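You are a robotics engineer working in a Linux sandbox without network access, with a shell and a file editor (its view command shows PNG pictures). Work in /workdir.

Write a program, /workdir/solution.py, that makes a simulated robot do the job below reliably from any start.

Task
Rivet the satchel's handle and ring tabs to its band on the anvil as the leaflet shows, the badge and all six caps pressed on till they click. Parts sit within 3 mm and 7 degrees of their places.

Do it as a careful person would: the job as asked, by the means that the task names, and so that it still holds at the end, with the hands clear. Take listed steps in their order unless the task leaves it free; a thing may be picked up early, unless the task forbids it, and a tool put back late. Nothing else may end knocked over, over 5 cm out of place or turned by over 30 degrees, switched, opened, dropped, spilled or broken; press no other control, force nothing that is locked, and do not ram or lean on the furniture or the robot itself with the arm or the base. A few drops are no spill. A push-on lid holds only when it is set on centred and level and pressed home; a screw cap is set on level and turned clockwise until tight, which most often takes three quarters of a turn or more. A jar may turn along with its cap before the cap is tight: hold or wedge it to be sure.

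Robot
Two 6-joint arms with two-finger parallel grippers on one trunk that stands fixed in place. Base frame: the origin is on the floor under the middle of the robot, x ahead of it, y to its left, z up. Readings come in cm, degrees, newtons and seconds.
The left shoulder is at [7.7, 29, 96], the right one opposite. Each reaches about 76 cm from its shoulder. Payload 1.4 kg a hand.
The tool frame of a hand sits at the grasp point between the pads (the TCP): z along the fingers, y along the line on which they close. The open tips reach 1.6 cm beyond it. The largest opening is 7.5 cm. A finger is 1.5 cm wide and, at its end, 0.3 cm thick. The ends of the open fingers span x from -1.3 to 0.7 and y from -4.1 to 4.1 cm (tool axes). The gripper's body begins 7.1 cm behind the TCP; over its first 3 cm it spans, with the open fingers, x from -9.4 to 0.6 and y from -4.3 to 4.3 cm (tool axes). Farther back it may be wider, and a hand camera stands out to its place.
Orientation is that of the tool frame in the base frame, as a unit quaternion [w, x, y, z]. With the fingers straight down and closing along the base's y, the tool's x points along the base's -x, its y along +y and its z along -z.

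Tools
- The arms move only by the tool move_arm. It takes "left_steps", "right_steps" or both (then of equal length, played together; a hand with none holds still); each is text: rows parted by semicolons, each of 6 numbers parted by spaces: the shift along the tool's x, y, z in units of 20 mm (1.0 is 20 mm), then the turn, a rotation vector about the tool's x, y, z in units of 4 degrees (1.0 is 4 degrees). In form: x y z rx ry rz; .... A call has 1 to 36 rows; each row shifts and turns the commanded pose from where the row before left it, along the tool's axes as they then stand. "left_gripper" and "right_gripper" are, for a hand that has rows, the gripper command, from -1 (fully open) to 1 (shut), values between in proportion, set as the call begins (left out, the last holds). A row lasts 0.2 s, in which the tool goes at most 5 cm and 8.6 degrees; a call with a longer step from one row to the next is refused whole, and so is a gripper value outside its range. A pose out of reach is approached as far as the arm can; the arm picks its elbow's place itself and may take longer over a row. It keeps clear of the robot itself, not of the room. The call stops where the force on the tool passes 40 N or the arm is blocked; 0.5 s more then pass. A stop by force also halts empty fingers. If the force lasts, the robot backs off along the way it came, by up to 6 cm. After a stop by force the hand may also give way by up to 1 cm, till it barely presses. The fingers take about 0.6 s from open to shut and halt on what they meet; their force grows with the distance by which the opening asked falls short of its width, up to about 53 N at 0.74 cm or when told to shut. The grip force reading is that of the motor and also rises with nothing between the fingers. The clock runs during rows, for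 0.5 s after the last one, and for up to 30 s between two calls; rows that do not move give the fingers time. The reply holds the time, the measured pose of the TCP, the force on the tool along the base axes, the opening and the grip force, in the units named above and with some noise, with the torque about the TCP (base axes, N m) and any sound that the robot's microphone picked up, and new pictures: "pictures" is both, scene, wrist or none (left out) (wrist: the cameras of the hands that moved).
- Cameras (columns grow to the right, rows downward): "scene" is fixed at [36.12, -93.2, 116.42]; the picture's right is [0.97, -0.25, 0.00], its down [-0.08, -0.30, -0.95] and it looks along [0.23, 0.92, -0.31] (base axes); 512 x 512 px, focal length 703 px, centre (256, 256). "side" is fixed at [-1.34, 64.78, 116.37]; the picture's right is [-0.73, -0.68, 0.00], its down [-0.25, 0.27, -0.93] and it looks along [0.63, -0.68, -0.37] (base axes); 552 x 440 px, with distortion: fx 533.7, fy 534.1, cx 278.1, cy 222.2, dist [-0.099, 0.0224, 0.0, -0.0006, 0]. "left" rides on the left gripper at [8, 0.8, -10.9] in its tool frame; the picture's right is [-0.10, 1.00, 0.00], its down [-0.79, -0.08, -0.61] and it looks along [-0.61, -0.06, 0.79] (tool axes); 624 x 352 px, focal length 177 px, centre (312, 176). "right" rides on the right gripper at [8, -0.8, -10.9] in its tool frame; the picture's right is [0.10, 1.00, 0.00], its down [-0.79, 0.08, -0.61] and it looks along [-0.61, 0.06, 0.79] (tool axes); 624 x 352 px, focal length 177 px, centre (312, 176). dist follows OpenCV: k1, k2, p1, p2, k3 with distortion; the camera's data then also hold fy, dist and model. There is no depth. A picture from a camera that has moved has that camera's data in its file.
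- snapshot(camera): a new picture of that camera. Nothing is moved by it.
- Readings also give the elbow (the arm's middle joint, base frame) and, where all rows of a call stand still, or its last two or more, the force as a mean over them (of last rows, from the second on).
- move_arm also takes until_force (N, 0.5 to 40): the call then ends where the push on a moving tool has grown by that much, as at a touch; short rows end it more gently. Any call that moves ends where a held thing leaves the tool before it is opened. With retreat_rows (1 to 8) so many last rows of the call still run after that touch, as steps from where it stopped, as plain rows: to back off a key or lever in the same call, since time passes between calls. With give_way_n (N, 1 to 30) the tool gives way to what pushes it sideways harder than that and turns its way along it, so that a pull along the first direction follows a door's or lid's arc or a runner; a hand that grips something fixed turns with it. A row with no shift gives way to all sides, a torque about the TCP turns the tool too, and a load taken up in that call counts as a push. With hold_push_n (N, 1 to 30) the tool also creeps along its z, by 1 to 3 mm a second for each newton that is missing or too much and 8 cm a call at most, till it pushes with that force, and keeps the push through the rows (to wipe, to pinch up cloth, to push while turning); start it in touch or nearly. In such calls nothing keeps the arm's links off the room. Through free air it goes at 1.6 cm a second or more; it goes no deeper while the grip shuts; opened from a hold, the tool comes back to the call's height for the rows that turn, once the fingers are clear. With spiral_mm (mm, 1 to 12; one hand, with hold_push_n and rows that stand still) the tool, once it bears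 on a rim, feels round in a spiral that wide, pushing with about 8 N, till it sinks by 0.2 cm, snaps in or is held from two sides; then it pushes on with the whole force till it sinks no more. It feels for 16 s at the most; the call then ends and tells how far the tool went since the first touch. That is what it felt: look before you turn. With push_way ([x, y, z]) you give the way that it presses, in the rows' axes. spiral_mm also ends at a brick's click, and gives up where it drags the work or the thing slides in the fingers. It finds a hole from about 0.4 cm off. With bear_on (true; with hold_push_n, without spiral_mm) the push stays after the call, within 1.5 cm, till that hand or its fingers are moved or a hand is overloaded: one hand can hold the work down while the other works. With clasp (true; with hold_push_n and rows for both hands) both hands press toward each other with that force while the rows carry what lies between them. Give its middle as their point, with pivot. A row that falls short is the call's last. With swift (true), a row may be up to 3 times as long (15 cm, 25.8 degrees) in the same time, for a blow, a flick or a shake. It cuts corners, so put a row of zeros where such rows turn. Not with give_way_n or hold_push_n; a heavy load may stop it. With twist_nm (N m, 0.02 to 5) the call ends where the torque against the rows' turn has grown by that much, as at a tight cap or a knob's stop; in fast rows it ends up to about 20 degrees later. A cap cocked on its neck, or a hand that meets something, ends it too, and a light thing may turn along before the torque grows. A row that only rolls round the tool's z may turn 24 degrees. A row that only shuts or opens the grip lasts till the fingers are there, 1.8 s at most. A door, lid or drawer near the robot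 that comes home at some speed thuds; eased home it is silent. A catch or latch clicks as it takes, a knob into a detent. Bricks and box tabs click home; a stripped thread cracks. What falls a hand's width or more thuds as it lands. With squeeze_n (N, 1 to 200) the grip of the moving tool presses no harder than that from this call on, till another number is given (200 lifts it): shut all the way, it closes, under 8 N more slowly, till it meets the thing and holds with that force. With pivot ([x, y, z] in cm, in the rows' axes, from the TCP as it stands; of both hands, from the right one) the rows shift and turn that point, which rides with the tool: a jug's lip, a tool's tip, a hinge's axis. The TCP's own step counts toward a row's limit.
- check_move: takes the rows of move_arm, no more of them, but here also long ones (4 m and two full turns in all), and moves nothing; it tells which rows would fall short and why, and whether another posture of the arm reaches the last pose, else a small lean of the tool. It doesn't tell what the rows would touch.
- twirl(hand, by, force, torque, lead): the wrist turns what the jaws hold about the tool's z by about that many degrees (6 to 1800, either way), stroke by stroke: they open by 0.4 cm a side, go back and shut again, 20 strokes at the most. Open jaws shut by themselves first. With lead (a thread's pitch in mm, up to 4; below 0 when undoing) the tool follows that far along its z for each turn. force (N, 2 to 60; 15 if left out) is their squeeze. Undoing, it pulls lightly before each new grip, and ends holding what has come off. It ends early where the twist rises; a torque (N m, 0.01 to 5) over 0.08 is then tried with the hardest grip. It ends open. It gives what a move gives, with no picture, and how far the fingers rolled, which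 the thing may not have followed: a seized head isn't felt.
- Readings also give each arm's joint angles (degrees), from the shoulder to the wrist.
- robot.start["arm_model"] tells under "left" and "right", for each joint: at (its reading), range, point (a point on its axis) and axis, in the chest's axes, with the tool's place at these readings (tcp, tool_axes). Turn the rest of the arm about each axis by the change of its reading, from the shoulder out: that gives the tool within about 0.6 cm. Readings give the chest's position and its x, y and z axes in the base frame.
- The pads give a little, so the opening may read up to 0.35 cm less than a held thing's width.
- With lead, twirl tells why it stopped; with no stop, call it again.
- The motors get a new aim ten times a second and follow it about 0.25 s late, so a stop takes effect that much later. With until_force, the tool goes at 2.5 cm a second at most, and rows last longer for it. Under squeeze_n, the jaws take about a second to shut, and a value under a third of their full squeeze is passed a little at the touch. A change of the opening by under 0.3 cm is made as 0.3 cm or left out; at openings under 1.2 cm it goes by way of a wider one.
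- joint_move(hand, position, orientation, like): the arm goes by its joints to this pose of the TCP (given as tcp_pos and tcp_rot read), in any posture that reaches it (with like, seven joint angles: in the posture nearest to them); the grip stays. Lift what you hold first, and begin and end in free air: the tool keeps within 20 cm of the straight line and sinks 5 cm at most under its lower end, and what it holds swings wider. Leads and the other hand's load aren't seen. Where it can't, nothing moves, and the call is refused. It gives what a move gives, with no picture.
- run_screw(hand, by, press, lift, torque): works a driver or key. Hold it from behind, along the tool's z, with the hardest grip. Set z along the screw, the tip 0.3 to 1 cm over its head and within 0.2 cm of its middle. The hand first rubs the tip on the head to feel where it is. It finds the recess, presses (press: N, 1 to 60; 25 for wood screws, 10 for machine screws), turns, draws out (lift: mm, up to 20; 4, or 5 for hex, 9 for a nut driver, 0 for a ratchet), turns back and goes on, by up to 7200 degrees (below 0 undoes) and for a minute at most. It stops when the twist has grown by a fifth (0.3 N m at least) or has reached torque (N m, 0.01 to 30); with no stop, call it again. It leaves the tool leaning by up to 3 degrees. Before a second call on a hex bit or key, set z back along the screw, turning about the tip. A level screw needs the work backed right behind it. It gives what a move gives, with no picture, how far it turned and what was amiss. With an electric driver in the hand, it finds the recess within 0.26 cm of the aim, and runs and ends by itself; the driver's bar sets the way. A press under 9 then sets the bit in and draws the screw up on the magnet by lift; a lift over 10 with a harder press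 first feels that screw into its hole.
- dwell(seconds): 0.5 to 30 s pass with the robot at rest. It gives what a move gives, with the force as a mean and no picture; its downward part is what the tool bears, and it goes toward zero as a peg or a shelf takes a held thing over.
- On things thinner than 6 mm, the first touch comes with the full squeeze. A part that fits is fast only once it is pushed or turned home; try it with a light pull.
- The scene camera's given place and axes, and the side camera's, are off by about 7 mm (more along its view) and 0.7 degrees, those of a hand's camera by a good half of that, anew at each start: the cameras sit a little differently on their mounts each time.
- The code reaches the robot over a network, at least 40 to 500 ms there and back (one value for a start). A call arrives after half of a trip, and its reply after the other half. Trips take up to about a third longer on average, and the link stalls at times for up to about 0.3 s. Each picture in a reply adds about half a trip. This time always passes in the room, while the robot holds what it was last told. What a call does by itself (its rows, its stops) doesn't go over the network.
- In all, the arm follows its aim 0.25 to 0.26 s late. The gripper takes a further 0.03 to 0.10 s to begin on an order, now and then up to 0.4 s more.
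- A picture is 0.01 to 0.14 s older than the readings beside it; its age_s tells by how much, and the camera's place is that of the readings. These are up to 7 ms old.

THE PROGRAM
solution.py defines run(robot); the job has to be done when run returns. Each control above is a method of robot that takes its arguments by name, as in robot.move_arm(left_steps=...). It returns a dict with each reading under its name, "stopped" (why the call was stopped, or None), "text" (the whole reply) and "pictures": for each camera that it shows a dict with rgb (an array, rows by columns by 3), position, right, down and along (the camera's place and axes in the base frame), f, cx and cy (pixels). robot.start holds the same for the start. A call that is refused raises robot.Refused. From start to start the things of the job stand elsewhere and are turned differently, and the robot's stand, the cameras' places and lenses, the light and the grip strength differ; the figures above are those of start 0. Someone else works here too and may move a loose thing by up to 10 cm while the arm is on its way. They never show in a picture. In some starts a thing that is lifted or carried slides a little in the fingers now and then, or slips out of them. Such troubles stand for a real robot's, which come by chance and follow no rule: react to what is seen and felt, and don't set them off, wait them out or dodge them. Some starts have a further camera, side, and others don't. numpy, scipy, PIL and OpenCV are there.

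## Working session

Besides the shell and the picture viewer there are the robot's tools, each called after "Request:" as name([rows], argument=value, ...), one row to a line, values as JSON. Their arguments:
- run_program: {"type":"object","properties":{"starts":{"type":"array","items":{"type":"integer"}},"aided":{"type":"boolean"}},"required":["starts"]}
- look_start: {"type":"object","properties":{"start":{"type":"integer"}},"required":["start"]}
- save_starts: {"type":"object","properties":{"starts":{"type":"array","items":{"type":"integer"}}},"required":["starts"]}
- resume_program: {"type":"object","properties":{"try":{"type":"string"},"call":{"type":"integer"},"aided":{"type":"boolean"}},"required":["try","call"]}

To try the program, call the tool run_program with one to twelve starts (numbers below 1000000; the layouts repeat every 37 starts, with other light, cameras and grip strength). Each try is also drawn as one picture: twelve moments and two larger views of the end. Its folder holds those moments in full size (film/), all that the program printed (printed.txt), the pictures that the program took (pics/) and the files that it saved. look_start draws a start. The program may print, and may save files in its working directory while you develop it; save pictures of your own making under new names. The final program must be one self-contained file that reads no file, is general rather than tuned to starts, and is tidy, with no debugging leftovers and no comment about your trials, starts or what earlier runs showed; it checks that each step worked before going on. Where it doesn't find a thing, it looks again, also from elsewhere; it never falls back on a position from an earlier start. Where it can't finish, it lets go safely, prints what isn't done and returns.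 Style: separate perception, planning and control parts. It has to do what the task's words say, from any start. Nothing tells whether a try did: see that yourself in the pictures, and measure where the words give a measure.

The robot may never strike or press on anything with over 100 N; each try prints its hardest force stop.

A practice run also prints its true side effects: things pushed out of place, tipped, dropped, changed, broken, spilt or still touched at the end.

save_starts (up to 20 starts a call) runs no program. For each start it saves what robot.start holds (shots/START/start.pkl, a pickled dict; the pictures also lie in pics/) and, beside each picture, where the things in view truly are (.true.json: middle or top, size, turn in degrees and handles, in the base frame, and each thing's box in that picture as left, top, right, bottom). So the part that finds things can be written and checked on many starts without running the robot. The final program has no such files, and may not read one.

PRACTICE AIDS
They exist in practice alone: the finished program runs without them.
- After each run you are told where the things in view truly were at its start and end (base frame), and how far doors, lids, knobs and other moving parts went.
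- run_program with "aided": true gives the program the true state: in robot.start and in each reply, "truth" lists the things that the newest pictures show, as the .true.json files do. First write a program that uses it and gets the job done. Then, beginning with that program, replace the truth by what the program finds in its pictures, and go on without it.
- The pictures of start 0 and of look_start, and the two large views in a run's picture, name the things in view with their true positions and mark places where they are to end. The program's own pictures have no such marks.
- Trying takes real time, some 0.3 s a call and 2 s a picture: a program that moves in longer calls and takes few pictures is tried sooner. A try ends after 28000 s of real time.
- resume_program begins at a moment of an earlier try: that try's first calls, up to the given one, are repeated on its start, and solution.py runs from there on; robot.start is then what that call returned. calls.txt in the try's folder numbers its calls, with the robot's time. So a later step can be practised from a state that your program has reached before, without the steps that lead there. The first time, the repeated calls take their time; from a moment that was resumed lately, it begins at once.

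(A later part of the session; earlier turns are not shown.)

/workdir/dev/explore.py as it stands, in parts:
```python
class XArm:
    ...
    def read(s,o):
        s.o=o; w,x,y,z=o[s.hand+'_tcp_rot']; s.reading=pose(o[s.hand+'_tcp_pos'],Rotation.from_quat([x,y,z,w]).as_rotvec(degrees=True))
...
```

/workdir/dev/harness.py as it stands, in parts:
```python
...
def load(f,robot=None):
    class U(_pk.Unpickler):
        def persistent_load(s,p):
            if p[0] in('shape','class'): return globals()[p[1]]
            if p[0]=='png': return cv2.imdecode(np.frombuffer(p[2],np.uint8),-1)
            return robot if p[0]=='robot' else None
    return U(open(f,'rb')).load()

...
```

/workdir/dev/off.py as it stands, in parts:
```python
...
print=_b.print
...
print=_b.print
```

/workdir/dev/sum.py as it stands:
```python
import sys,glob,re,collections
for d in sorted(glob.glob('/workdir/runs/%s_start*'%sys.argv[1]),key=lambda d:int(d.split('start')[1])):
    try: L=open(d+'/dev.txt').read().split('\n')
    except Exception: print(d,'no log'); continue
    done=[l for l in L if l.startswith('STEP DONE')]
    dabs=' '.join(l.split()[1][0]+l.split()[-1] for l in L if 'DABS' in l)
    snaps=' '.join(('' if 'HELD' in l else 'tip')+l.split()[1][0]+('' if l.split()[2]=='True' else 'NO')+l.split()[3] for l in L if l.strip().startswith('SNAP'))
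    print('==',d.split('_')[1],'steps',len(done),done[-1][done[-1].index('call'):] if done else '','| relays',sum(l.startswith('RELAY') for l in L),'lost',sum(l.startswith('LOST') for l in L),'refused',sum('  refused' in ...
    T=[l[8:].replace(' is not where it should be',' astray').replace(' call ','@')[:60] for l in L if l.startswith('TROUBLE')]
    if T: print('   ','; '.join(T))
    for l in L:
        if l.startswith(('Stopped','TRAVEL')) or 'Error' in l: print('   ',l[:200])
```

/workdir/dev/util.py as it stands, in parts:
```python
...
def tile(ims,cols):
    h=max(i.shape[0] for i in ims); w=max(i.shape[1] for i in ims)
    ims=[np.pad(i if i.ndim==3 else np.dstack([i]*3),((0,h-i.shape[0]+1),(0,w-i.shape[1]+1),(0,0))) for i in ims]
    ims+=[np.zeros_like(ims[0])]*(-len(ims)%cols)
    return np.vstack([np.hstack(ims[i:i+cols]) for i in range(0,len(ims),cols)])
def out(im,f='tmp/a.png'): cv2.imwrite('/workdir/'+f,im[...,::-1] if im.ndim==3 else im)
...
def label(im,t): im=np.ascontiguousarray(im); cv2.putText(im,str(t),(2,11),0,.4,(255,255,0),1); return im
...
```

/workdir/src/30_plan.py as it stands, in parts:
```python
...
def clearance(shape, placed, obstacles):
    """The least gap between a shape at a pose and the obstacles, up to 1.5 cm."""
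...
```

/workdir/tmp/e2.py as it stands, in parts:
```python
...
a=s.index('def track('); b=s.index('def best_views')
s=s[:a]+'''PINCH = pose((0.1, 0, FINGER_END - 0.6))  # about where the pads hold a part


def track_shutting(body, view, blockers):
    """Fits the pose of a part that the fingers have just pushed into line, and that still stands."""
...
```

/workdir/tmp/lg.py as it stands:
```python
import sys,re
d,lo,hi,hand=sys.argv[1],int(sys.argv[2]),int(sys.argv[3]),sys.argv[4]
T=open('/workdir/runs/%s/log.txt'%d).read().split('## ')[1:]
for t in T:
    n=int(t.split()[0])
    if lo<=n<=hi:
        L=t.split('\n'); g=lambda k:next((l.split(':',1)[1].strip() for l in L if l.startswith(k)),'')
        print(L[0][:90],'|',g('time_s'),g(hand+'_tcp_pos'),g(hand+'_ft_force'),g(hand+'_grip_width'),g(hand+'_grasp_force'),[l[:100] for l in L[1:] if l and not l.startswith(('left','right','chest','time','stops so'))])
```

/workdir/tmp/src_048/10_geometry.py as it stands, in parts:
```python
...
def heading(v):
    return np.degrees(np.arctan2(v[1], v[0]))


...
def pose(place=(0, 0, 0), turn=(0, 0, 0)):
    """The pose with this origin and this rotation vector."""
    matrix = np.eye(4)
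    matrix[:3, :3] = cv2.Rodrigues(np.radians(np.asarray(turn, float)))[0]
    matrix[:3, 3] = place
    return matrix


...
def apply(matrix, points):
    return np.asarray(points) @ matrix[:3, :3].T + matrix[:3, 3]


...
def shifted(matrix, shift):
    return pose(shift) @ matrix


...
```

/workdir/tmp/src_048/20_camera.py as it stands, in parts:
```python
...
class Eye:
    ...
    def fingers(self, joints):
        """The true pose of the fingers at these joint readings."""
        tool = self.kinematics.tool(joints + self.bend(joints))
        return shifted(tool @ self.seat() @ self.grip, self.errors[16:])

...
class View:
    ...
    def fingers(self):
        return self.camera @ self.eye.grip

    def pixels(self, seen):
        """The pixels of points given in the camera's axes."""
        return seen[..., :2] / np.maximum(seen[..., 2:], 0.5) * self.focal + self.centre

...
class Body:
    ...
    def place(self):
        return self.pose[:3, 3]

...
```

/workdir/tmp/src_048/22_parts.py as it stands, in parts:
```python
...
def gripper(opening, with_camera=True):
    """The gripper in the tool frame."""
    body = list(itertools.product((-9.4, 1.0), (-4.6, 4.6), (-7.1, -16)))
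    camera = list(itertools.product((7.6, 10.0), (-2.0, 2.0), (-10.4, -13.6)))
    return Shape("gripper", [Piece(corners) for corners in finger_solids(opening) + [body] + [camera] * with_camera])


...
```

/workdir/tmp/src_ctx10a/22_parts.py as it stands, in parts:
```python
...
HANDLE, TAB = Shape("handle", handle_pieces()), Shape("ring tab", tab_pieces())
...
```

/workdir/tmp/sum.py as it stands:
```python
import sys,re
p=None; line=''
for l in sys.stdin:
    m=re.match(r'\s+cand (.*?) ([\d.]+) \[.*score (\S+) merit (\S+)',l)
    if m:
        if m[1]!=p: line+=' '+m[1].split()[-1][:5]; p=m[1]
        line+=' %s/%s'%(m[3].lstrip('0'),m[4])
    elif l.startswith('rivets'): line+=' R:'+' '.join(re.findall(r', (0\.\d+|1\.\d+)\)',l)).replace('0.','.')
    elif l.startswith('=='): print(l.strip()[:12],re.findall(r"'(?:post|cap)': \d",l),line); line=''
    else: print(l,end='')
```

```bash
cd /workdir; python3 dev/sum.py 049
```

```text
== start76 steps 13 call 608 real 2406 | relays 1 lost 0 refused 0 | dabs p2 p3 p3 p3 p3 p4 s2 b2 b2 r1 r1 h3 c1 c1 c11 c1 c1 c1 | snaps tipb25 c33 c20 c20 c20 c20 c33
== start79 steps 3 call 434 real 1520 | relays 0 lost 0 refused 0 | dabs p5 p10 p3 p4 p18 p8 s7 b3 | snaps 
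    the post does not go into its place@188; a badge astray@442; no badge can be taken up@606; no badge can be taken up@688; no badge can be taken up@770; no badge can be taken up@852; no badge can be taken up@934; no badge can be taken up@1016
    Stopped: no badge can be taken up.
== start85 steps 14 call 1051 real 4021 | relays 3 lost 1 refused 0 | dabs p3 p10 p7 p1 p5 p8 s7 b1 b1 r1 r1 h4 c1 c1 c1 c1 c5 c5 | snaps tipb25 c33 c20 c20 c25 c20 c20
    the post does not go into its place@397; the right arm was stopped on its way@400; a post astray@401; the badge does not go into its place@756
    TRAVEL ['stopped in row 24 (right hand): the held thing left the tool; the commanded pose is now the measured one']
== start119 steps 16 call 890 real 3223 | relays 5 lost 0 refused 0 | dabs p2 p5 p9 p5 p1 p18 s1 b2 b2 r1 r1 h2 c1 c1 c1 c1 c1 c2 | snaps tipb20 c20 c20 c33 c29 c29 c20
    there is no room for the fingers at the post@389; a post astray@406; the post does not go into its place@484; a cap astray@849
== start123 steps 15 call 991 real 3248 | relays 5 lost 0 refused 0 | dabs p10 p2 p2 p2 p5 p10 s4 b1 b2 r1 r1 h1 c4 c1 c1 c1 c9 c1 | snaps tipb29 c25 c20 c20 c25 c33 c20
    a cap astray@251; the post does not go into its place@533; there is no room for the fingers at the post@607; a ring tab astray@754
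== start136 steps 10 call 1089 real 4085 | relays 6 lost 0 refused 0 | dabs p9 p2 p9 p5 p2 p5 s2 b10 b2 b2 b1 b2 b2 b2 b2 b1 r2 r1 h9 c1 | snaps tipb33 c20
    a post astray@345; a post astray@500
        if s.n==LIMIT: raise RuntimeError('call limit')
    RuntimeError: call limit
```

```bash
cd /workdir && grep -n "ring tab\|PLAN\|STEP DONE\|SNAP" runs/049_start85/dev.txt | sed -n '/PLAN ring/,$p' | cut -c1-220 | grep -v STOCK
```

```text
432:PLAN ring tab at 12.1 cm f ring tab [64.4 -5.4 74. ]->[46.8 16.6 77.1] right cost 8.2 tilt 53->53 az 37->0 at [ 1.6 -0.1  1.8]
444:  DABS ring tab right 1
445: RESULT ring tab at 12.1 cm f q 0.79 [ 0.09  0.02  0.01 -0.16  0.25  0.13] T [47.7, 16.7, 78.6] y90 t0 call 826
446:STEP DONE the ring tab at 12.1 cm from the anvil's middle call 826 real 2966
447:RELAY ring tab [69.   8.6 74. ]->[36.9  6.5 74. ] left cost 10.1 tilt 45->45 az -32->45 at [1.2 0.  0.9] tilt 0 -> 0
456:PLAN ring tab at -12.1 cm  ring tab [36.8  6.4 74. ]->[47.  -7.6 77.1] right cost 0.0 tilt 10->10 az -45->0 at [1.6 0.1 1.7]
468:  DABS ring tab right 1
469: RESULT ring tab at -12.1 cm  q 0.76 [ 0.06 -0.04  0.02 -0.27  0.19 -0.7 ] T [47.5, -8.6, 78.6] y-90 t0 call 871
470:STEP DONE the ring tab at -12.1 cm from the anvil's middle call 871 real 3079
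471:PLAN handle at 0.0 cm from handle [57.4  0.8 74. ]->[46.9  4.5 77.1] left cost 1.9 tilt 33->33 az -89->-90 at [-0.4 -0.3  3.7]
494:STEP DONE the handle at 0.0 cm from the anvil's middle call 901 real 3241
495:PLAN cap at 12.1 cm from t cap [40.9  8.6 74. ]->[46.8 16.6 77.6] left cost 0.9 tilt 5->5 az -135->-105 at [-0.2 -0.2  0.2]
512:  SNAPHELD cap True 33 tilt 5 r 43 w 1.09 [-0.02  0.07 -0.12  0.11  0.24  0.39]
514:STEP DONE the cap at 12.1 cm from the anvil's middle call 924 real 3390
515:PLAN cap at 9.6 cm from th cap [34.1  3.5 74. ]->[46.8 14.1 77.6] left cost 0.6 tilt 10->10 az -135->-60 at [-0.2 -0.2  0.3]
529:  SNAPHELD cap True 20 tilt 10 r 44 w 1.09 [ 0.02 -0.01 -0.12 -0.01  0.01  0.1 ]
531:STEP DONE the cap at 9.6 cm from the anvil's middle call 942 real 3475
532:PLAN cap at 7.5 cm from th cap [ 32.5 -11.3  74. ]->[46.9 12.  77.6] left cost 0.7 tilt 15->15 az -60->75 at [ 0.2 -0.3  0.3]
546:  SNAPHELD cap True 20 tilt 15 r 44 w 1.12 [ 0.   -0.02 -0.11 -0.12  0.32  0.11]
548:STEP DONE the cap at 7.5 cm from the anvil's middle call 961 real 3558
549:PLAN cap at -7.5 cm from t cap [ 53.8 -22.4  74. ]->[47.  -3.  77.6] right cost 1.5 tilt 15->15 az 45->120 at [0.2 0.2 0.3]
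564:  SNAPHELD cap True 25 tilt 15 r 49 w 1.09 [-0.02 -0.   -0.11 -0.06 -0.1  -0.01]
566:STEP DONE the cap at -7.5 cm from the anvil's middle call 983 real 3657
567:PLAN cap at -9.6 cm from t cap [ 31.2 -24.6  74.1]->[47.  -5.1 77.6] right cost 1.1 tilt 5->5 az 0->-75 at [0.2 0.  0.2]
585:  SNAPHELD cap True 20 tilt 5 r 48 w 1.09 [ 0.05 -0.02 -0.15  0.51 -0.09  0.  ]
587:STEP DONE the cap at -9.6 cm from the anvil's middle call 1012 real 3798
592:PLAN cap at -12.1 cm from  cap [61.   0.2 74. ]->[47.  -7.6 77.6] left cost 6.0 tilt 45->45 az -60->-75 at [ 0.2 -0.3  0.6]
610:  SNAPHELD cap True 20 tilt 46 r 55 w 1.12 [-0.05 -0.01 -0.12 -0.53 -0.38  0.11]
612:STEP DONE the cap at -12.1 cm from the anvil's middle call 1051 real 4021
```

View /workdir/runs/049_start85/film.png

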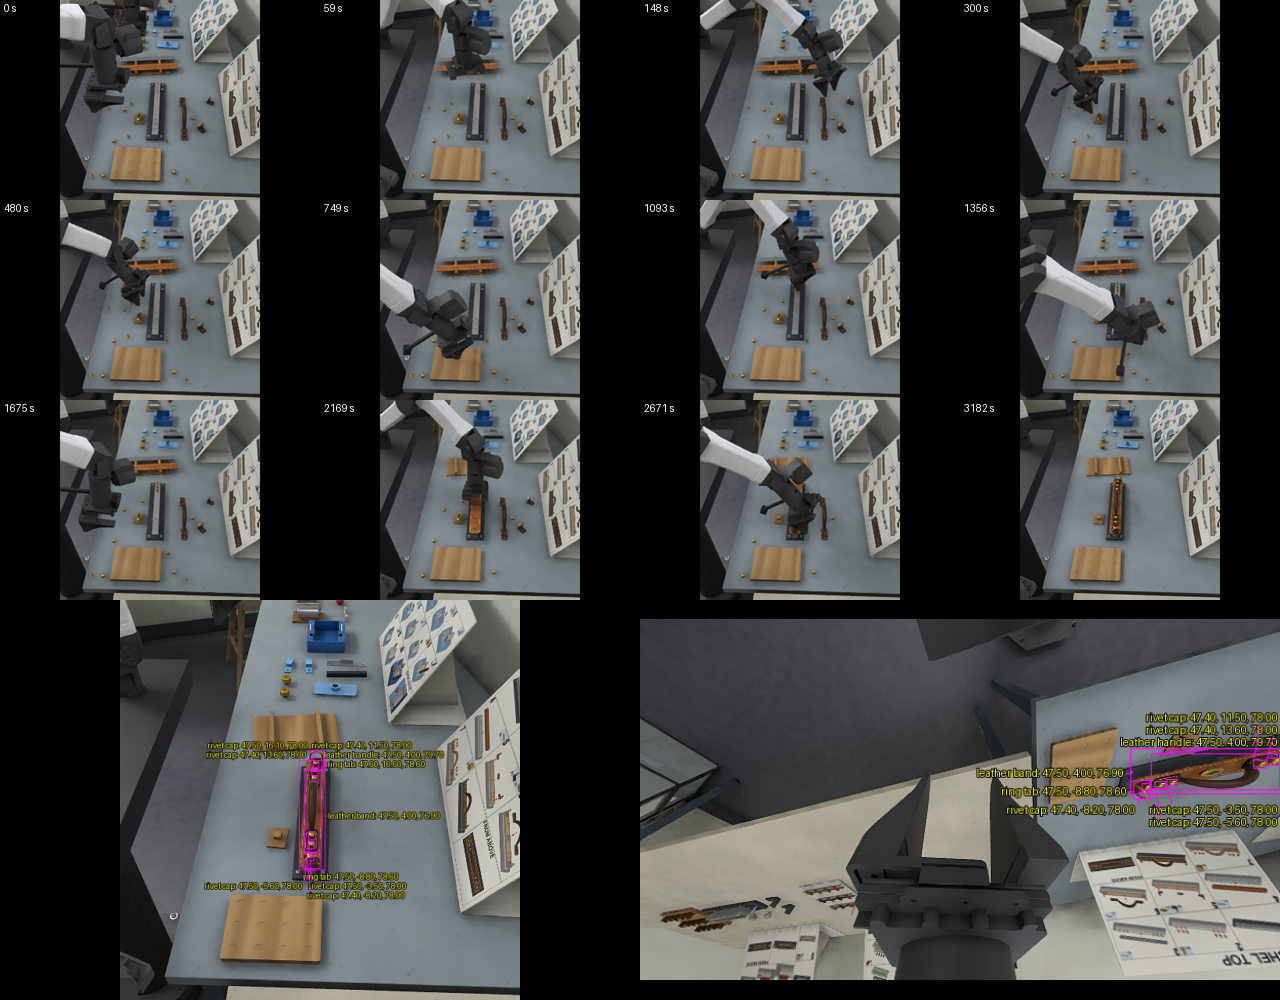

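```bash
cd /workdir && cat > tmp/tt.py <<'E'
exec(open('/workdir/dev/off.py').read())
import sys
d,lo,hi,name=sys.argv[1],int(sys.argv[2]),int(sys.argv[3]),sys.argv[4]
last=None
for f in sorted(glob.glob('/workdir/runs/%s/v/*.pkl'%d)):
    n=int(f[-8:-4])
    if lo<=n<=hi:
        S=load(f); T=sorted((t['centre'],t['yaw'],t['tilt']) for t in S['truth'] or [] if name in t['name'])
        print(n,S['v'].fingers[:3,3].round(1),'%.1f'%S['v'].opening,T if T!=last else '"'); last=T
E
python3 tmp/tt.py 049_start85 870 1060 "ring tab"; sed -n 567,612p runs/049_start85/dev.txt | cut -c1-200
```

```text
871 [ 48.8 -13.3  81.7] 5.0 [([47.5, -8.6, 78.6], -90.0, 0), ([47.7, 16.7, 78.6], 89.0, 0)]
874 [57.3  1.2 82.3] 3.5 "
876 [57.3  1.3 80.2] 3.5 "
879 [57.3  1.4 78.8] 1.6 "
881 [46.7  5.3 84.7] 1.6 "
884 [46.6  5.1 83.3] 1.6 "
886 [47.1  4.9 82.8] 1.6 "
887 [46.6  4.9 82.8] 1.6 "
888 [46.8  4.9 82.8] 1.6 "
889 [46.5  5.3 82.1] 1.6 [([47.4, -8.6, 78.6], -91.0, 0), ([47.6, 16.6, 78.6], 89.0, 0)]
895 [50.3 -6.1 81.8] 5.0 [([47.4, -8.6, 78.6], -91.0, 0), ([47.6, 16.6, 78.6], 90.0, 0)]
897 [46.9 -6.7 85.7] 5.0 "
899 [52.  16.7 81.6] 5.0 "
901 [47.2 12.6 81.6] 5.0 "
904 [40.9  8.3 78.9] 2.3 "
906 [40.7  8.5 77. ] 2.3 "
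910 [40.9  8.6 75.8] 1.1 "
912 [46.7 16.5 82.5] 1.1 "
915 [47.  16.7 80.4] 1.1 "
926 [34.1  3.6 78.7] 2.4 [([47.4, -8.7, 78.6], -90.0, 0), ([47.6, 16.7, 78.6], 90.0, 0)]
928 [34.1  3.7 77. ] 2.4 "
931 [34.   3.6 75.8] 1.1 "
933 [46.9 13.8 82.6] 1.1 "
936 [46.8 14.2 80.6] 1.1 "
944 [ 32.3 -11.3  78.8] 2.4 [([47.4, -8.7, 78.6], -90.0, 0), ([47.7, 16.7, 78.6], 90.0, 0)]
946 [ 32.6 -11.2  77.1] 2.4 "
950 [ 32.4 -11.3  76. ] 1.1 "
952 [46.9 11.9 82.5] 1.1 "
955 [46.7 12.1 80.6] 1.1 "
964 [ 53.9 -22.7  78.8] 2.3 [([47.4, -8.7, 78.6], -90.0, 0), ([47.6, 16.7, 78.6], 90.0, 0)]
966 [ 53.7 -22.5  76.8] 2.3 "
971 [ 53.8 -22.5  75.9] 1.1 "
973 [47.  -3.1 82.2] 1.1 "
976 [47.  -3.  80.5] 1.1 "
985 [ 31.5 -24.4  78.8] 2.3 [([47.4, -8.7, 78.6], -90.0, 0), ([47.7, 16.7, 78.6], 90.0, 0)]
987 [ 31.3 -24.7  77. ] 2.3 "
997 [ 31.6 -24.7  75.9] 1.1 "
999 [46.7 -5.5 81.7] 1.1 "
1002 [47.  -5.3 80.6] 1.1 "
1015 [51.2  8.5 81.3] 5.0 [([47.5, -8.6, 78.6], -91.0, 0), ([47.6, 16.7, 78.6], 90.0, 0)]
1018 [51.1  0.5 81.2] 5.0 "
1020 [44.2 -0.4 81.6] 5.0 "
1022 [61.7 -1.1 77.9] 5.0 "
1025 [61.7  1.3 78.3] 5.0 "
1027 [59.2 -0.7 78.3] 5.0 "
1030 [60.8  1.1 78.6] 2.3 "
1032 [60.7  1.  77.1] 2.3 "
1036 [60.7  0.9 75.7] 1.1 "
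1038 [46.8 -6.7 82.3] 1.1 "
1041 [47.1 -7.2 80.4] 1.1 [([47.5, -8.7, 78.6], -90.0, 1), ([47.6, 16.7, 78.6], 90.0, 0)]
PLAN cap at -9.6 cm from t cap [ 31.2 -24.6  74.1]->[47.  -5.1 77.6] right cost 1.1 tilt 5->5 az 0->-75 at [0.2 0.  0.2]
  gold 0.94 T [31.7, -24.9, 74.5] y-167 t0
 seen [-0.04  0.01 -0.05  0.   -0.   -0.  ] [1.0] T [31.7, -24.9, 74.5] y-167 t0
  belies 20 1.00
 at grasp err [ 0.11  0.04  0.12 -0.1  -0.28 -0.05] [0.64 0.29 6.74]
 shut w 1.12 of 1.14 []
  in hand [-0.06 -0.1  -0.01 -0.05  0.09  0.  ] w 1.12 T-est [ 0.47 -0.29  0.04] t0/0
  belies 13 1.00
  in hand [0.77, 0.77] [0. 0. 0. 0. 0. 0.] w 1.12 T-est [ 0.48 -0.4   0.24] t0/0
  in hand [0.85, 0.92] [0. 0. 0. 0. 0. 0.] w 1.12 T-est [ 0.53 -0.42  0.23] t0/0
   dab [-0.08  0.2  -0.25] seen [-0.08  0.21 -0.24  0.33 -0.16 -0.  ] h 77.83 [ 0.7 -0.1  3.8]
   dab [-0.    0.05 -0.22] seen [-0.    0.07 -0.22  0.46  0.03 -0.22] h 77.85 [-1.6 -0.8  2.7]
   dab [-0.01  0.1  -0.22] seen [-0.01  0.12 -0.22  0.63  0.05  0.04] h 77.85 [-0.3 -0.4  3.3]
   dab [ 0.06  0.   -0.22] seen [ 0.06  0.03 -0.21  0.62  0.06 -0.22] h 77.86 [0.2 0.6 3.4]
   dab [-0.   -0.09 -0.56] seen [-0.01 -0.08 -0.56  0.28  0.17 -0.38] h 77.51 [-1.1 -0.6  1.7]
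  DABS cap right 5
    HEARD heard: snap call 1009
   press 20 [ 0.05 -0.02 -0.15] [0.02 0.11 2.49] ['heard: snap']
  SNAPHELD cap True 20 tilt 5 r 48 w 1.09 [ 0.05 -0.02 -0.15  0.51 -0.09  0.  ]
  belies 87 0.84
STEP DONE the cap at -9.6 cm from the anvil's middle call 1012 real 3798
rivets ['cap [60.9  0.2 74. ] t0 0.93', 'cap [46.9  5.9 77.7] t89 0.63', 'cap [46.9  3.8 77. ] t0 0.53']
EXAMINED cap [60.9  0.2 74. ] t0 0.93 -> cap [61.   0.2 74. ] t0 0.96 3 T [61.6, -0.4, 74.5] y-15 t0 call 1027
ANVIL [46.91  4.53 74.  ] 90.4 call 1027 cpu 347 mem ['237416', '203904']
STOCK cap(61.0,0.2,74.0)
PLAN cap at -12.1 cm from  cap [61.   0.2 74. ]->[47.  -7.6 77.6] left cost 6.0 tilt 45->45 az -60->-75 at [ 0.2 -0.3  0.6]
  gold 0.96 T [61.6, -0.4, 74.5] y-15 t0
 seen [ 0.05  0.1  -0.1   0.    0.    0.  ] [1.0] T [61.6, -0.4, 74.5] y-15 t0
  belies 22 1.00
 at grasp err [-0.07 -0.07 -0.05 -0.08  0.19 -0.36] [-2.21  0.54  0.55]
 shut w 1.14 of 1.14 []
  in hand [-0.04 -0.07 -0.01  0.04  0.42  0.  ] w 1.14 T-est [ 0.5  -0.72  0.1 ] t0/0
  belies 13 1.00
  in hand [0.85, 0.92] [0. 0. 0. 0. 0. 0.] w 1.14 T-est [ 0.45 -0.61  0.03] t0/0
  in hand [0.92, 0.92] [0. 0. 0. 0. 0. 0.] w 1.14 T-est [ 0.42 -0.57  0.02] t0/0
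   dab [ 0.27 -0.22 -0.02] seen [ 0.29 -0.24 -0.01 -0.55 -0.76  0.49] h 78.02 [-1.   0.7  2.8]
   dab [ 0.04 -0.17 -0.04] seen [ 0.06 -0.19 -0.03 -0.75 -0.73  0.14] h 78.00 [-0.2  0.6  1.9]
   dab [ 0.02 -0.06 -0.05] seen [ 0.04 -0.08 -0.04 -0.67 -0.73  0.39] h 77.99 [-0.2  0.4  2.5]
   dab [-0.02 -0.17 -0.07] seen [ 0.   -0.19 -0.06 -0.67 -0.73  0.29] h 77.97 [-0.3  0.1  2.5]
   dab [-0.1   0.13 -0.41] seen [-0.09  0.12 -0.4  -0.16 -0.42  0.5 ] h 77.63 [0.2 0.3 1.9]
  DABS cap left 5
    HEARD heard: snap call 1048
   press 20 [-0.05 -0.01 -0.12] [-0.05  0.47  0.78] ['heard: snap']
  SNAPHELD cap True 20 tilt 46 r 55 w 1.12 [-0.05 -0.01 -0.12 -0.53 -0.38  0.11]
  belies 0 0.00
STEP DONE the cap at -12.1 cm from the anvil's middle call 1051 real 4021
```

```bash
cd /workdir && python3 tmp/lg.py 049_start85 1038 1054 left; ls runs/049_start85/pics | tail -6; ls runs/049_start85/film; cat tmp/raw.py
```

```text
1038 move_arm {'pictures': 'wrist'}  | 3138.9 [46.89, -7.46, 82.54] [1.1, 0.0, 0.3] 1.14 26.2 []
1039 move_arm {}  | 3140.9 [46.91, -7.7, 81.04] [-0.6, 0.0, -0.3] 1.14 26.4 []
1040 move_arm {}  | 3142.1 [47.01, -7.77, 80.84] [-0.2, 0.3, 0.2] 1.14 26.6 []
1041 move_arm {'pictures': 'wrist'}  | 3143.3 [47.16, -7.91, 80.68] [0.3, -0.5, -0.3] 1.14 26.3 []
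1042 move_arm {}  | 3144.9 [47.11, -7.89, 80.51] [0.0, 0.5, 0.6] 1.14 26.3 []
1043 move_arm {}  | 3148.5 [47.24, -8.07, 79.9] [-0.9, 0.8, 2.8] 1.14 26.7 []
1044 move_arm {}  | 3152.5 [47.03, -7.94, 79.88] [-0.2, 0.5, 2.8] 1.14 26.3 []
1045 move_arm {}  | 3156.7 [46.99, -7.96, 79.87] [-0.9, 1.4, 2.3] 1.14 26.9 []
1046 move_arm {}  | 3160.8 [47.05, -7.9, 79.85] [0.1, 0.8, 1.9] 1.14 26.2 []
1047 move_arm {}  | 3165.0 [46.82, -7.71, 79.51] [0.2, 0.1, 1.8] 1.14 26.7 []
1048 move_arm {'squeeze_n': 200}  | 3168.8 [46.8, -7.68, 79.39] [-0.6, 0.3, 0.8] 1.12 57.9 ['heard: snap']
1049 move_arm {'left_gripper': 0.45599999999999996}  | 3170.6 [46.76, -7.58, 79.2] [1.4, 0.1, -0.1] 2.03 0.2 []
1050 move_arm {}  | 3173.0 [46.54, -7.34, 81.71] [0.7, 0.3, 0.1] 2.03 0.0 []
1051 move_arm {'pictures': 'wrist'}  | 3173.7 [46.54, -7.34, 81.72] [0.0, -0.9, -0.2] 2.03 0.0 []
1052 move_arm {}  | 3176.6 [46.57, -7.4, 84.66] [0.1, -0.5, -1.3] 2.03 0.1 []
1053 move_arm {}  | 3182.2 [25.13, 41.68, 97.57] [0.4, 0.3, 0.4] 2.03 0.0 []
993_left.json
993_left.png
995_left.json
995_left.png
998_left.json
998_left.png
00_0s.png
01_59s.png
02_148s.png
03_300s.png
04_480s.png
05_749s.png
06_1093s.png
07_1356s.png
08_1675s.png
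09_2169s.png
10_2671s.png
11_3182s.png
exec(open('/workdir/dev/off.py').read())
ims=[]
for n in map(int,sys.argv[2:]):
    try: S=load('/workdir/runs/%s/v/%04d.pkl'%(sys.argv[1],n))
    except FileNotFoundError: continue
    ims.append(label(S['v'].raw.copy(),n))
    print(n,[(t['name'][-5:],t['centre'],t['yaw'],t['tilt']) for t in (S['truth'] or []) if t['name'] in('leather band','stiffening strip','oval badge','rivet post')])
out(tile(ims,2))
```

```bash
cd /workdir && cat dev/off.py; cat > tmp/zz.py <<'E'
exec(open('/workdir/dev/off.py').read())
ims=[]
for n in map(int,sys.argv[2:]):
    try: S=load('/workdir/runs/%s/v/%04d.pkl'%(sys.argv[1],n))
    except FileNotFoundError: continue
    v=S['v']; c=v.pixels(apply(v.eye.grip,(0,0,1.6))).astype(int)
    ims.append(label(cv2.resize(v.raw[max(c[1]-60,0):c[1]+40,c[0]-70:c[0]+70],None,None,4,4,cv2.INTER_CUBIC),n))
out(tile(ims,2))
E
python3 - <<'E'
import cv2,glob,numpy as np
fs=sorted(glob.glob('/workdir/runs/049_start85/pics/*.png'),key=lambda f:int(f.split('/')[-1].split('_')[0]))[-3:]
print(fs)
cv2.imwrite('/workdir/tmp/a.png',np.vstack([cv2.resize(cv2.imread(f)[60:260,200:430],None,None,2.4,2.4,cv2.INTER_CUBIC) for f in fs]))
E
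```

```text
import sys; sys.path.insert(0,'/workdir/dev')
from util import *
for f in sorted(glob.glob('/workdir/src/*.py')): exec(compile(open(f).read(),f,'exec'))
def getviews(run):
    L=loadlog(run); st=L[0][2]; eyes={h:Eye(h,st) for h in('left','right')}
    V=[View(eyes[h],o) for n,k,o in L[1:] for h in o.get('pictures',{}) if h in eyes]
    return L,eyes,V
def truth(k):
    T={}
    for f in glob.glob('/workdir/shots/%d/pics/*.true.json'%(k%37)):
        for t in json.load(open(f))['things']: T[(t['name'],tuple(t['centre']))]=t
    return list(T.values())
def rect(v,T,ea,eb,res,ch=None):
    A,B=np.meshgrid(np.arange(ea[0],ea[1],res)+res/2,np.arange(eb[1],eb[0],-res)-res/2)
    uv=v.project(apply(T,np.dstack([A,B,0*A])))
    return sample(v.raw if ch is None else channel(v.raw/v.white,ch),uv,cv2.INTER_CUBIC),sample(v.clear,uv,cv2.INTER_NEAREST)
S9=[0,1,2,3,4,5,8,14,17,22,28,35]
def draw(v,bodies,s=3,box=None,blockers=(),found=True,reach=2):
    im=zoom(v.raw,s).copy(); U=[]
    for b in bodies:
        for look,P,uv,n in outline_samples(v,b,blockers):
            U.append(uv)
            for p in uv: cv2.circle(im,tuple(((p+.5)*s-.5).round().astype(int)),0 if s<6 else 1,(255,0,0),-1)
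    if box is not None:
        if np.isscalar(box):
            c=np.vstack(U).mean(0) if U else v.project(outer_frame(v,bodies[0])[:3,3]); c=np.clip(c,box,[624-box,352-box]); box=(c[0]-box,c[1]-box,c[0]+box,c[1]+box)
        x0,y0,x1,y1=[int(a)*s for a in box]; im=im[y0:y1,x0:x1]
    return im
def calib(V):
    eyes=list({v.eye:0 for v in V})
    marks,S=calibrate_on_spots(V); A=Body(ANVIL,Plan(V,.25,(22,-36),(72,42)).search(*PATTERNS[ANVIL])[0][1],(1,1,.0,0,0,2))
    for r in (4,3): adjust([trace(v,A,r) for v in V],[A],tolerance=r/2)
    for r in (3,2,1.5,1.5):
        T=[trace(v,A,r,noise=1) for v in V]; adjust(S+T,[A]+marks,V,eyes,tolerance=r/3)
    return A,marks,S,T
def facing(v,o,ext,res,ch=None):
    d=unit(o-v.camera[:3,3]); a=unit(np.cross(d,Z)); b=np.cross(a,d)
    return rect(v,frame(o,a,b,-d),(-ext,ext),(-ext,ext),res,ch)[0]
def nearest(V,p,k):
    return sorted([v for v in V if v.shows(p+np.array([[1,1,0],[-1,-1,0],[1,-1,1],[-1,1,1]])*.7).all()],key=lambda v:-v.scale(p))[:k]
def loadC(k):
    C=pickle.load(open('/workdir/tmp/C.pkl','rb'))[k]; L,eyes,V=getviews('/workdir/runs/010_start%d'%k)
    for h in eyes: eyes[h].errors=C['errors'][h]; eyes[h].grip=C['grip'][h]
    for v,s in zip(V,C['slack']): v.slack=s; v.update()
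    return eyes,V,Body(ANVIL,C['anvil'],(1,1,0,0,0,2))
def tr(k,name): return [t for t in truth(k) if name in t['name']]
def blend(V,F,ea,eb,res,power=6,top=None):
    A,B=np.meshgrid(np.arange(ea[0],ea[1],res)+res/2,np.arange(eb[1],eb[0],-res)-res/2); P=apply(F,np.dstack([A,B,0*A])); tot=wt=0
    for v in V:
        uv=v.project(P); d=v.camera[:3,3]-P; w=sample(cv2.erode(v.clear,np.ones((5,5))),uv,cv2.INTER_NEAREST)*(v.scale(P)/10*np.clip(unit(d)@F[:3,2],0,1))**power*(((P-v.camera[:3,3])@v.camera[:3,2])>2)
        tot=tot+w[...,None]*sample(v.raw,uv,cv2.INTER_CUBIC)/v.white; wt=wt+w
    return tot/np.maximum(wt,1e-12)[...,None]
def ticks(im,ea,eb,res):
    im=np.ascontiguousarray(im)
    for a in range(int(np.ceil(ea[0])),int(ea[1])+1):
        x=int((a-ea[0])/res); cv2.line(im,(x,0),(x,6 if a%5 else 14),(255,255,0))
    for b in range(int(np.ceil(eb[0])),int(eb[1])+1):
        y=int((eb[1]-b)/res); cv2.line(im,(0,y),(6 if b else 14,y),(255,255,0))
    return im
SHAPES={s.name:s for s in (ANVIL,STRIP,BAND,RACK,HANDLE,TAB,BADGE,STAND,POST,CAP,BLOCK)}
def loadB(k):
    eyes,V,A=loadC(k); C=pickle.load(open('/workdir/tmp/C.pkl','rb'))[k]
    return eyes,V,[Body(SHAPES[n],p,s) for n,p,s in C['bodies']]
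def infront(v,b,sc=5): return b.shape.radius>5 or (v.shows(b.place) and v.scale(b.place)>sc and (b.place-v.camera[:3,3])@v.camera[:3,2]>3)
exec(open('/workdir/dev/harness.py').read())
print=_b.print
exec(open('/workdir/dev/dbg.py').read())
print=_b.print
['/workdir/runs/049_start85/pics/1107_left.png', '/workdir/runs/049_start85/pics/1110_left.png', '/workdir/runs/049_start85/pics/1120_left.png']
```

View /workdir/tmp/a.png

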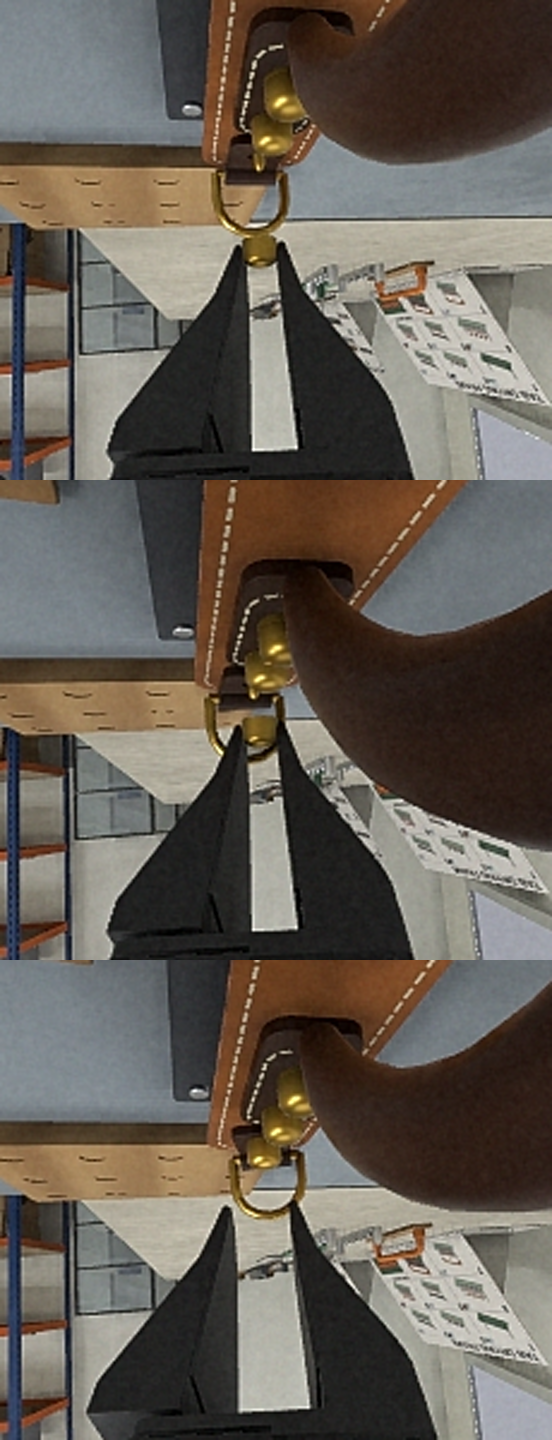

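```bash
cd /workdir && python3 - <<'E'
exec(open('/workdir/dev/off.py').read())
S=load('/workdir/runs/049_start85/v/1041.pkl'); v=S['v']; sc=S['sc']; cap=S['held']
tab=[b for b in sc.placed if b.shape is TAB][1]; H=[b for b in sc.placed if b.shape is HANDLE][0]
print(tab.place,heading(tab.pose[:3,0]),v.fingers@cap.pose)
F=v.fingers; c=apply(F,cap.place); F0=shifted(F,np.r_[tab.place[:2],77.6]-c)
for r in (0,0.4,0.8,1.2,1.6,2,3):
    print(r,[round(clearance(gripper(o),shifted(F0,r*Z),[tab]),2) for o in(1.1,1.4,2.0)],round(clearance(gripper(1.1),shifted(F0,r*Z),[H]),2))
print(clearance(gripper(1.1),F,[tab]),c)
E
sed -n '/STEP DONE the band/,$p' runs/049_start79/dev.txt | cut -c1-220 | head -90
```

```text
[47.06 -7.67 77.05] -90.53023423061536 [[ 0.97  0.24 -0.01 47.28]
 [-0.24  0.97 -0.   -7.83]
 [ 0.01  0.    1.   78.71]
 [ 0.    0.    0.    1.  ]]
0 [np.float64(0.28), np.float64(0.27), np.float64(0.26)] 0.64
0.4 [np.float64(0.4), np.float64(0.33), np.float64(0.25)] 0.61
0.8 [np.float64(0.37), np.float64(0.33), np.float64(0.23)] 0.69
1.2 [np.float64(0.34), np.float64(0.34), np.float64(0.32)] 0.77
1.6 [np.float64(0.5), np.float64(0.47), np.float64(0.46)] 0.85
2 [np.float64(0.65), np.float64(0.69), np.float64(0.69)] 0.93
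3 [np.float64(1.18), np.float64(1.15), np.float64(1.14)] 1.23
0.24206948759045344 [47.28 -7.83 78.71]
STEP DONE the band at 0.0 cm from the anvil's middle call 434 real 1520
PLAN badge at 0.0 cm from  badge [47.2 -1.  75.4]->[57.2  3.8 77.2] left cost 4.2 tilt 35->35 az 9->0 at [ 0.  -0.5  0.7]
 seen [ 0.06 -0.02  0.   -0.   -0.    0.05] [1.0] None
  belies 33 1.00
 at grasp err [ 0.05 -0.04  0.06 -0.17 -0.26  0.1 ] [-0.62  0.5   0.14]
 shut w 0.00 of 3.92 ['stopped in row 3 (left hand): the held thing left the tool; the commanded pose is now the measured one']
  in hand [-0.01  0.13  0.01 -0.01  0.   -0.02] w 0.0 None
TROUBLE a badge is not where it should be call 442
  cand badge 1.4 [(array([44., -1.]), 0.52)]
  cand badge 0 [(array([45., -1.]), 1.16), (array([67., -1.]), 0.93)]
  cand badge 3.2 [(array([45.,  2.]), 0.4), (array([46., -6.]), 0.48), (array([44., -1.]), 0.41)]
  cand badge 1.4 [(array([45., -0.]), 0.59)]
  cand badge 0 [(array([45., -2.]), 1.13)]
  cand badge 3.2 [(array([45.,  1.]), 0.53), (array([46., -6.]), 0.4)]
  cand badge 1.4 [(array([45., -0.]), 0.62)]
  cand badge 0 [(array([45., -2.]), 0.99)]
  cand badge 3.2 [(array([45.,  1.]), 0.5)]
  cand badge 1.4 [(array([45., -0.]), 0.62)]
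  cand badge 0 [(array([45., -2.]), 0.96)]
  cand badge 3.2 [(array([45.,  1.]), 0.47)]
  cand badge 1.4 [(array([45., -0.]), 0.62)]
  cand badge 0 [(array([45., -2.]), 0.96)]
  cand badge 3.2 [(array([45.,  1.]), 0.47)]
  cand badge 1.4 [(array([45., -0.]), 0.62)]
  cand badge 0 [(array([45., -2.]), 0.96)]
  cand badge 3.2 [(array([45.,  1.]), 0.47), (array([55., 11.]), 0.45)]
  cand badge 1.4 [(array([45., -0.]), 0.62)]
  cand badge 0 [(array([45., -2.]), 0.96)]
  cand badge 3.2 [(array([45.,  1.]), 0.47), (array([55., 11.]), 0.43)]
  cand badge 1.4 [(array([45., -0.]), 0.62)]
  cand badge 0 [(array([45., -2.]), 0.96)]
  cand badge 3.2 [(array([45.,  1.]), 0.47), (array([55., 11.]), 0.44)]
  cand badge 1.4 [(array([45., -0.]), 0.62)]
  cand badge 0 [(array([45., -2.]), 0.96)]
  cand badge 3.2 [(array([45.,  1.]), 0.47), (array([56., 11.]), 0.46)]
  cand badge 1.4 [(array([45., -0.]), 0.63)]
  cand badge 0 [(array([45., -2.]), 1.09)]
  cand badge 3.2 [(array([45.,  1.]), 0.44), (array([56., 11.]), 0.46)]
ANVIL [57.15  3.82 74.  ] 90.0 call 525 cpu 190 mem ['199484', '173048']
STOCK handle(70.9,4.8,74.0) ring tab(43.2,7.1,74.0) ring tab(63.3,0.3,74.0) cap(40.7,-9.8,74.0) cap(64.8,-6.1,74.0) cap(40.2,-3.0,74.0) cap(50.2,-6.6,74.0) cap(67.3,-20.1,74.0) cap(38.3,4.6,74.1)
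  cand badge 1.4 [(array([44., -0.]), 0.71), (array([47.,  2.]), 0.74)]
  cand badge 0 []
  cand badge 3.2 [(array([46.,  3.]), 0.43), (array([50., -1.]), 0.36), (array([46., -2.]), 0.41)]
  cand badge 1.4 [(array([44., -0.]), 0.71), (array([47.,  2.]), 0.61), (array([47., -1.]), 0.41)]
  cand badge 0 []
  cand badge 3.2 [(array([46.,  3.]), 0.4), (array([46., -2.]), 0.41), (array([54., 14.]), 0.52)]
  cand badge 1.4 [(array([44., -0.]), 0.71), (array([47.,  2.]), 0.61), (array([47., -1.]), 0.41)]
  cand badge 0 []
  cand badge 3.2 [(array([46.,  3.]), 0.4), (array([56., 11.]), 0.42), (array([46., -2.]), 0.41)]
  cand badge 1.4 [(array([45.,  0.]), 0.55)]
  cand badge 0 [(array([39.,  5.]), 0.63)]
  cand badge 3.2 [(array([45., -1.]), 0.54), (array([43.,  2.]), 0.52), (array([55., 11.]), 0.43)]
  cand badge 1.4 [(array([44., -1.]), 0.65)]
  cand badge 0 [(array([45., -1.]), 1.02)]
  cand badge 3.2 [(array([45., -0.]), 0.42), (array([47.,  2.]), 0.36), (array([54., 15.]), 0.49)]
  cand badge 1.4 [(array([44., -1.]), 0.65)]
  cand badge 0 [(array([45., -1.]), 1.02)]
  cand badge 3.2 [(array([45., -0.]), 0.42), (array([55., 11.]), 0.45), (array([47.,  2.]), 0.36)]
  cand badge 1.4 [(array([44., -1.]), 0.68)]
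  cand badge 0 [(array([45., -1.]), 1.01)]
  cand badge 3.2 [(array([45., -0.]), 0.44), (array([55., 11.]), 0.44), (array([47.,  2.]), 0.36)]
  cand badge 1.4 [(array([44., -1.]), 0.68)]
  cand badge 0 [(array([45., -1.]), 1.01)]
  cand badge 3.2 [(array([45., -0.]), 0.44), (array([47.,  2.]), 0.36), (array([55., 11.]), 0.45)]
  cand badge 1.4 [(array([44., -1.]), 0.63)]
  cand badge 0 [(array([45., -1.]), 0.99)]
  cand badge 3.2 [(array([45., -0.]), 0.47), (array([55., 11.]), 0.44), (array([47.,  2.]), 0.38)]
  cand badge 1.4 [(array([44., -1.]), 0.65)]
  cand badge 0 [(array([45., -1.]), 1.1)]
  cand badge 3.2 [(array([45., -0.]), 0.43), (array([56., 11.]), 0.43)]
ANVIL [57.15  3.82 74.  ] 90.0 call 606 cpu 245 mem ['199484', '175212']
STOCK handle(70.9,4.8,74.0) ring tab(43.2,7.1,74.0) ring tab(63.3,0.3,74.0) cap(40.7,-9.8,74.0) cap(64.8,-6.1,74.0) cap(40.2,-3.0,74.0) cap(50.2,-6.6,74.0) cap(67.3,-20.1,74.0) cap(38.3,4.6,74.1)
TROUBLE no badge can be taken up call 606
  cand badge 1.4 [(array([44., -0.]), 0.85), (array([47.,  2.]), 0.74), (array([47., -0.]), 0.44)]
  cand badge 0 []
  cand badge 3.2 [(array([46.,  3.]), 0.51), (array([43.,  3.]), 0.48), (array([46., -2.]), 0.62)]
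  cand badge 1.4 [(array([44., -0.]), 0.85), (array([47.,  2.]), 0.69), (array([47., -0.]), 0.44)]
  cand badge 0 []
  cand badge 3.2 [(array([46.,  3.]), 0.46), (array([43.,  3.]), 0.48), (array([46., -2.]), 0.62)]
  cand badge 1.4 [(array([44., -0.]), 0.85), (array([47.,  2.]), 0.69), (array([47., -0.]), 0.44)]
  cand badge 0 []
  cand badge 3.2 [(array([46.,  3.]), 0.46), (array([55., 11.]), 0.47), (array([43.,  3.]), 0.48)]
  cand badge 1.4 [(array([44.,  0.]), 0.58)]
  cand badge 0 [(array([39.,  5.]), 0.67)]
  cand badge 3.2 [(array([43.,  2.]), 0.5), (array([45., -1.]), 0.47), (array([56., 10.]), 0.4)]
  cand badge 1.4 [(array([44., -1.]), 0.61)]
  cand badge 0 [(array([45., -1.]), 1.0)]
  cand badge 3.2 [(array([44., -0.]), 0.38), (array([56., 11.]), 0.44), (array([47.,  2.]), 0.34)]
  cand badge 1.4 [(array([44., -1.]), 0.61)]
  cand badge 0 [(array([45., -1.]), 1.0)]
```

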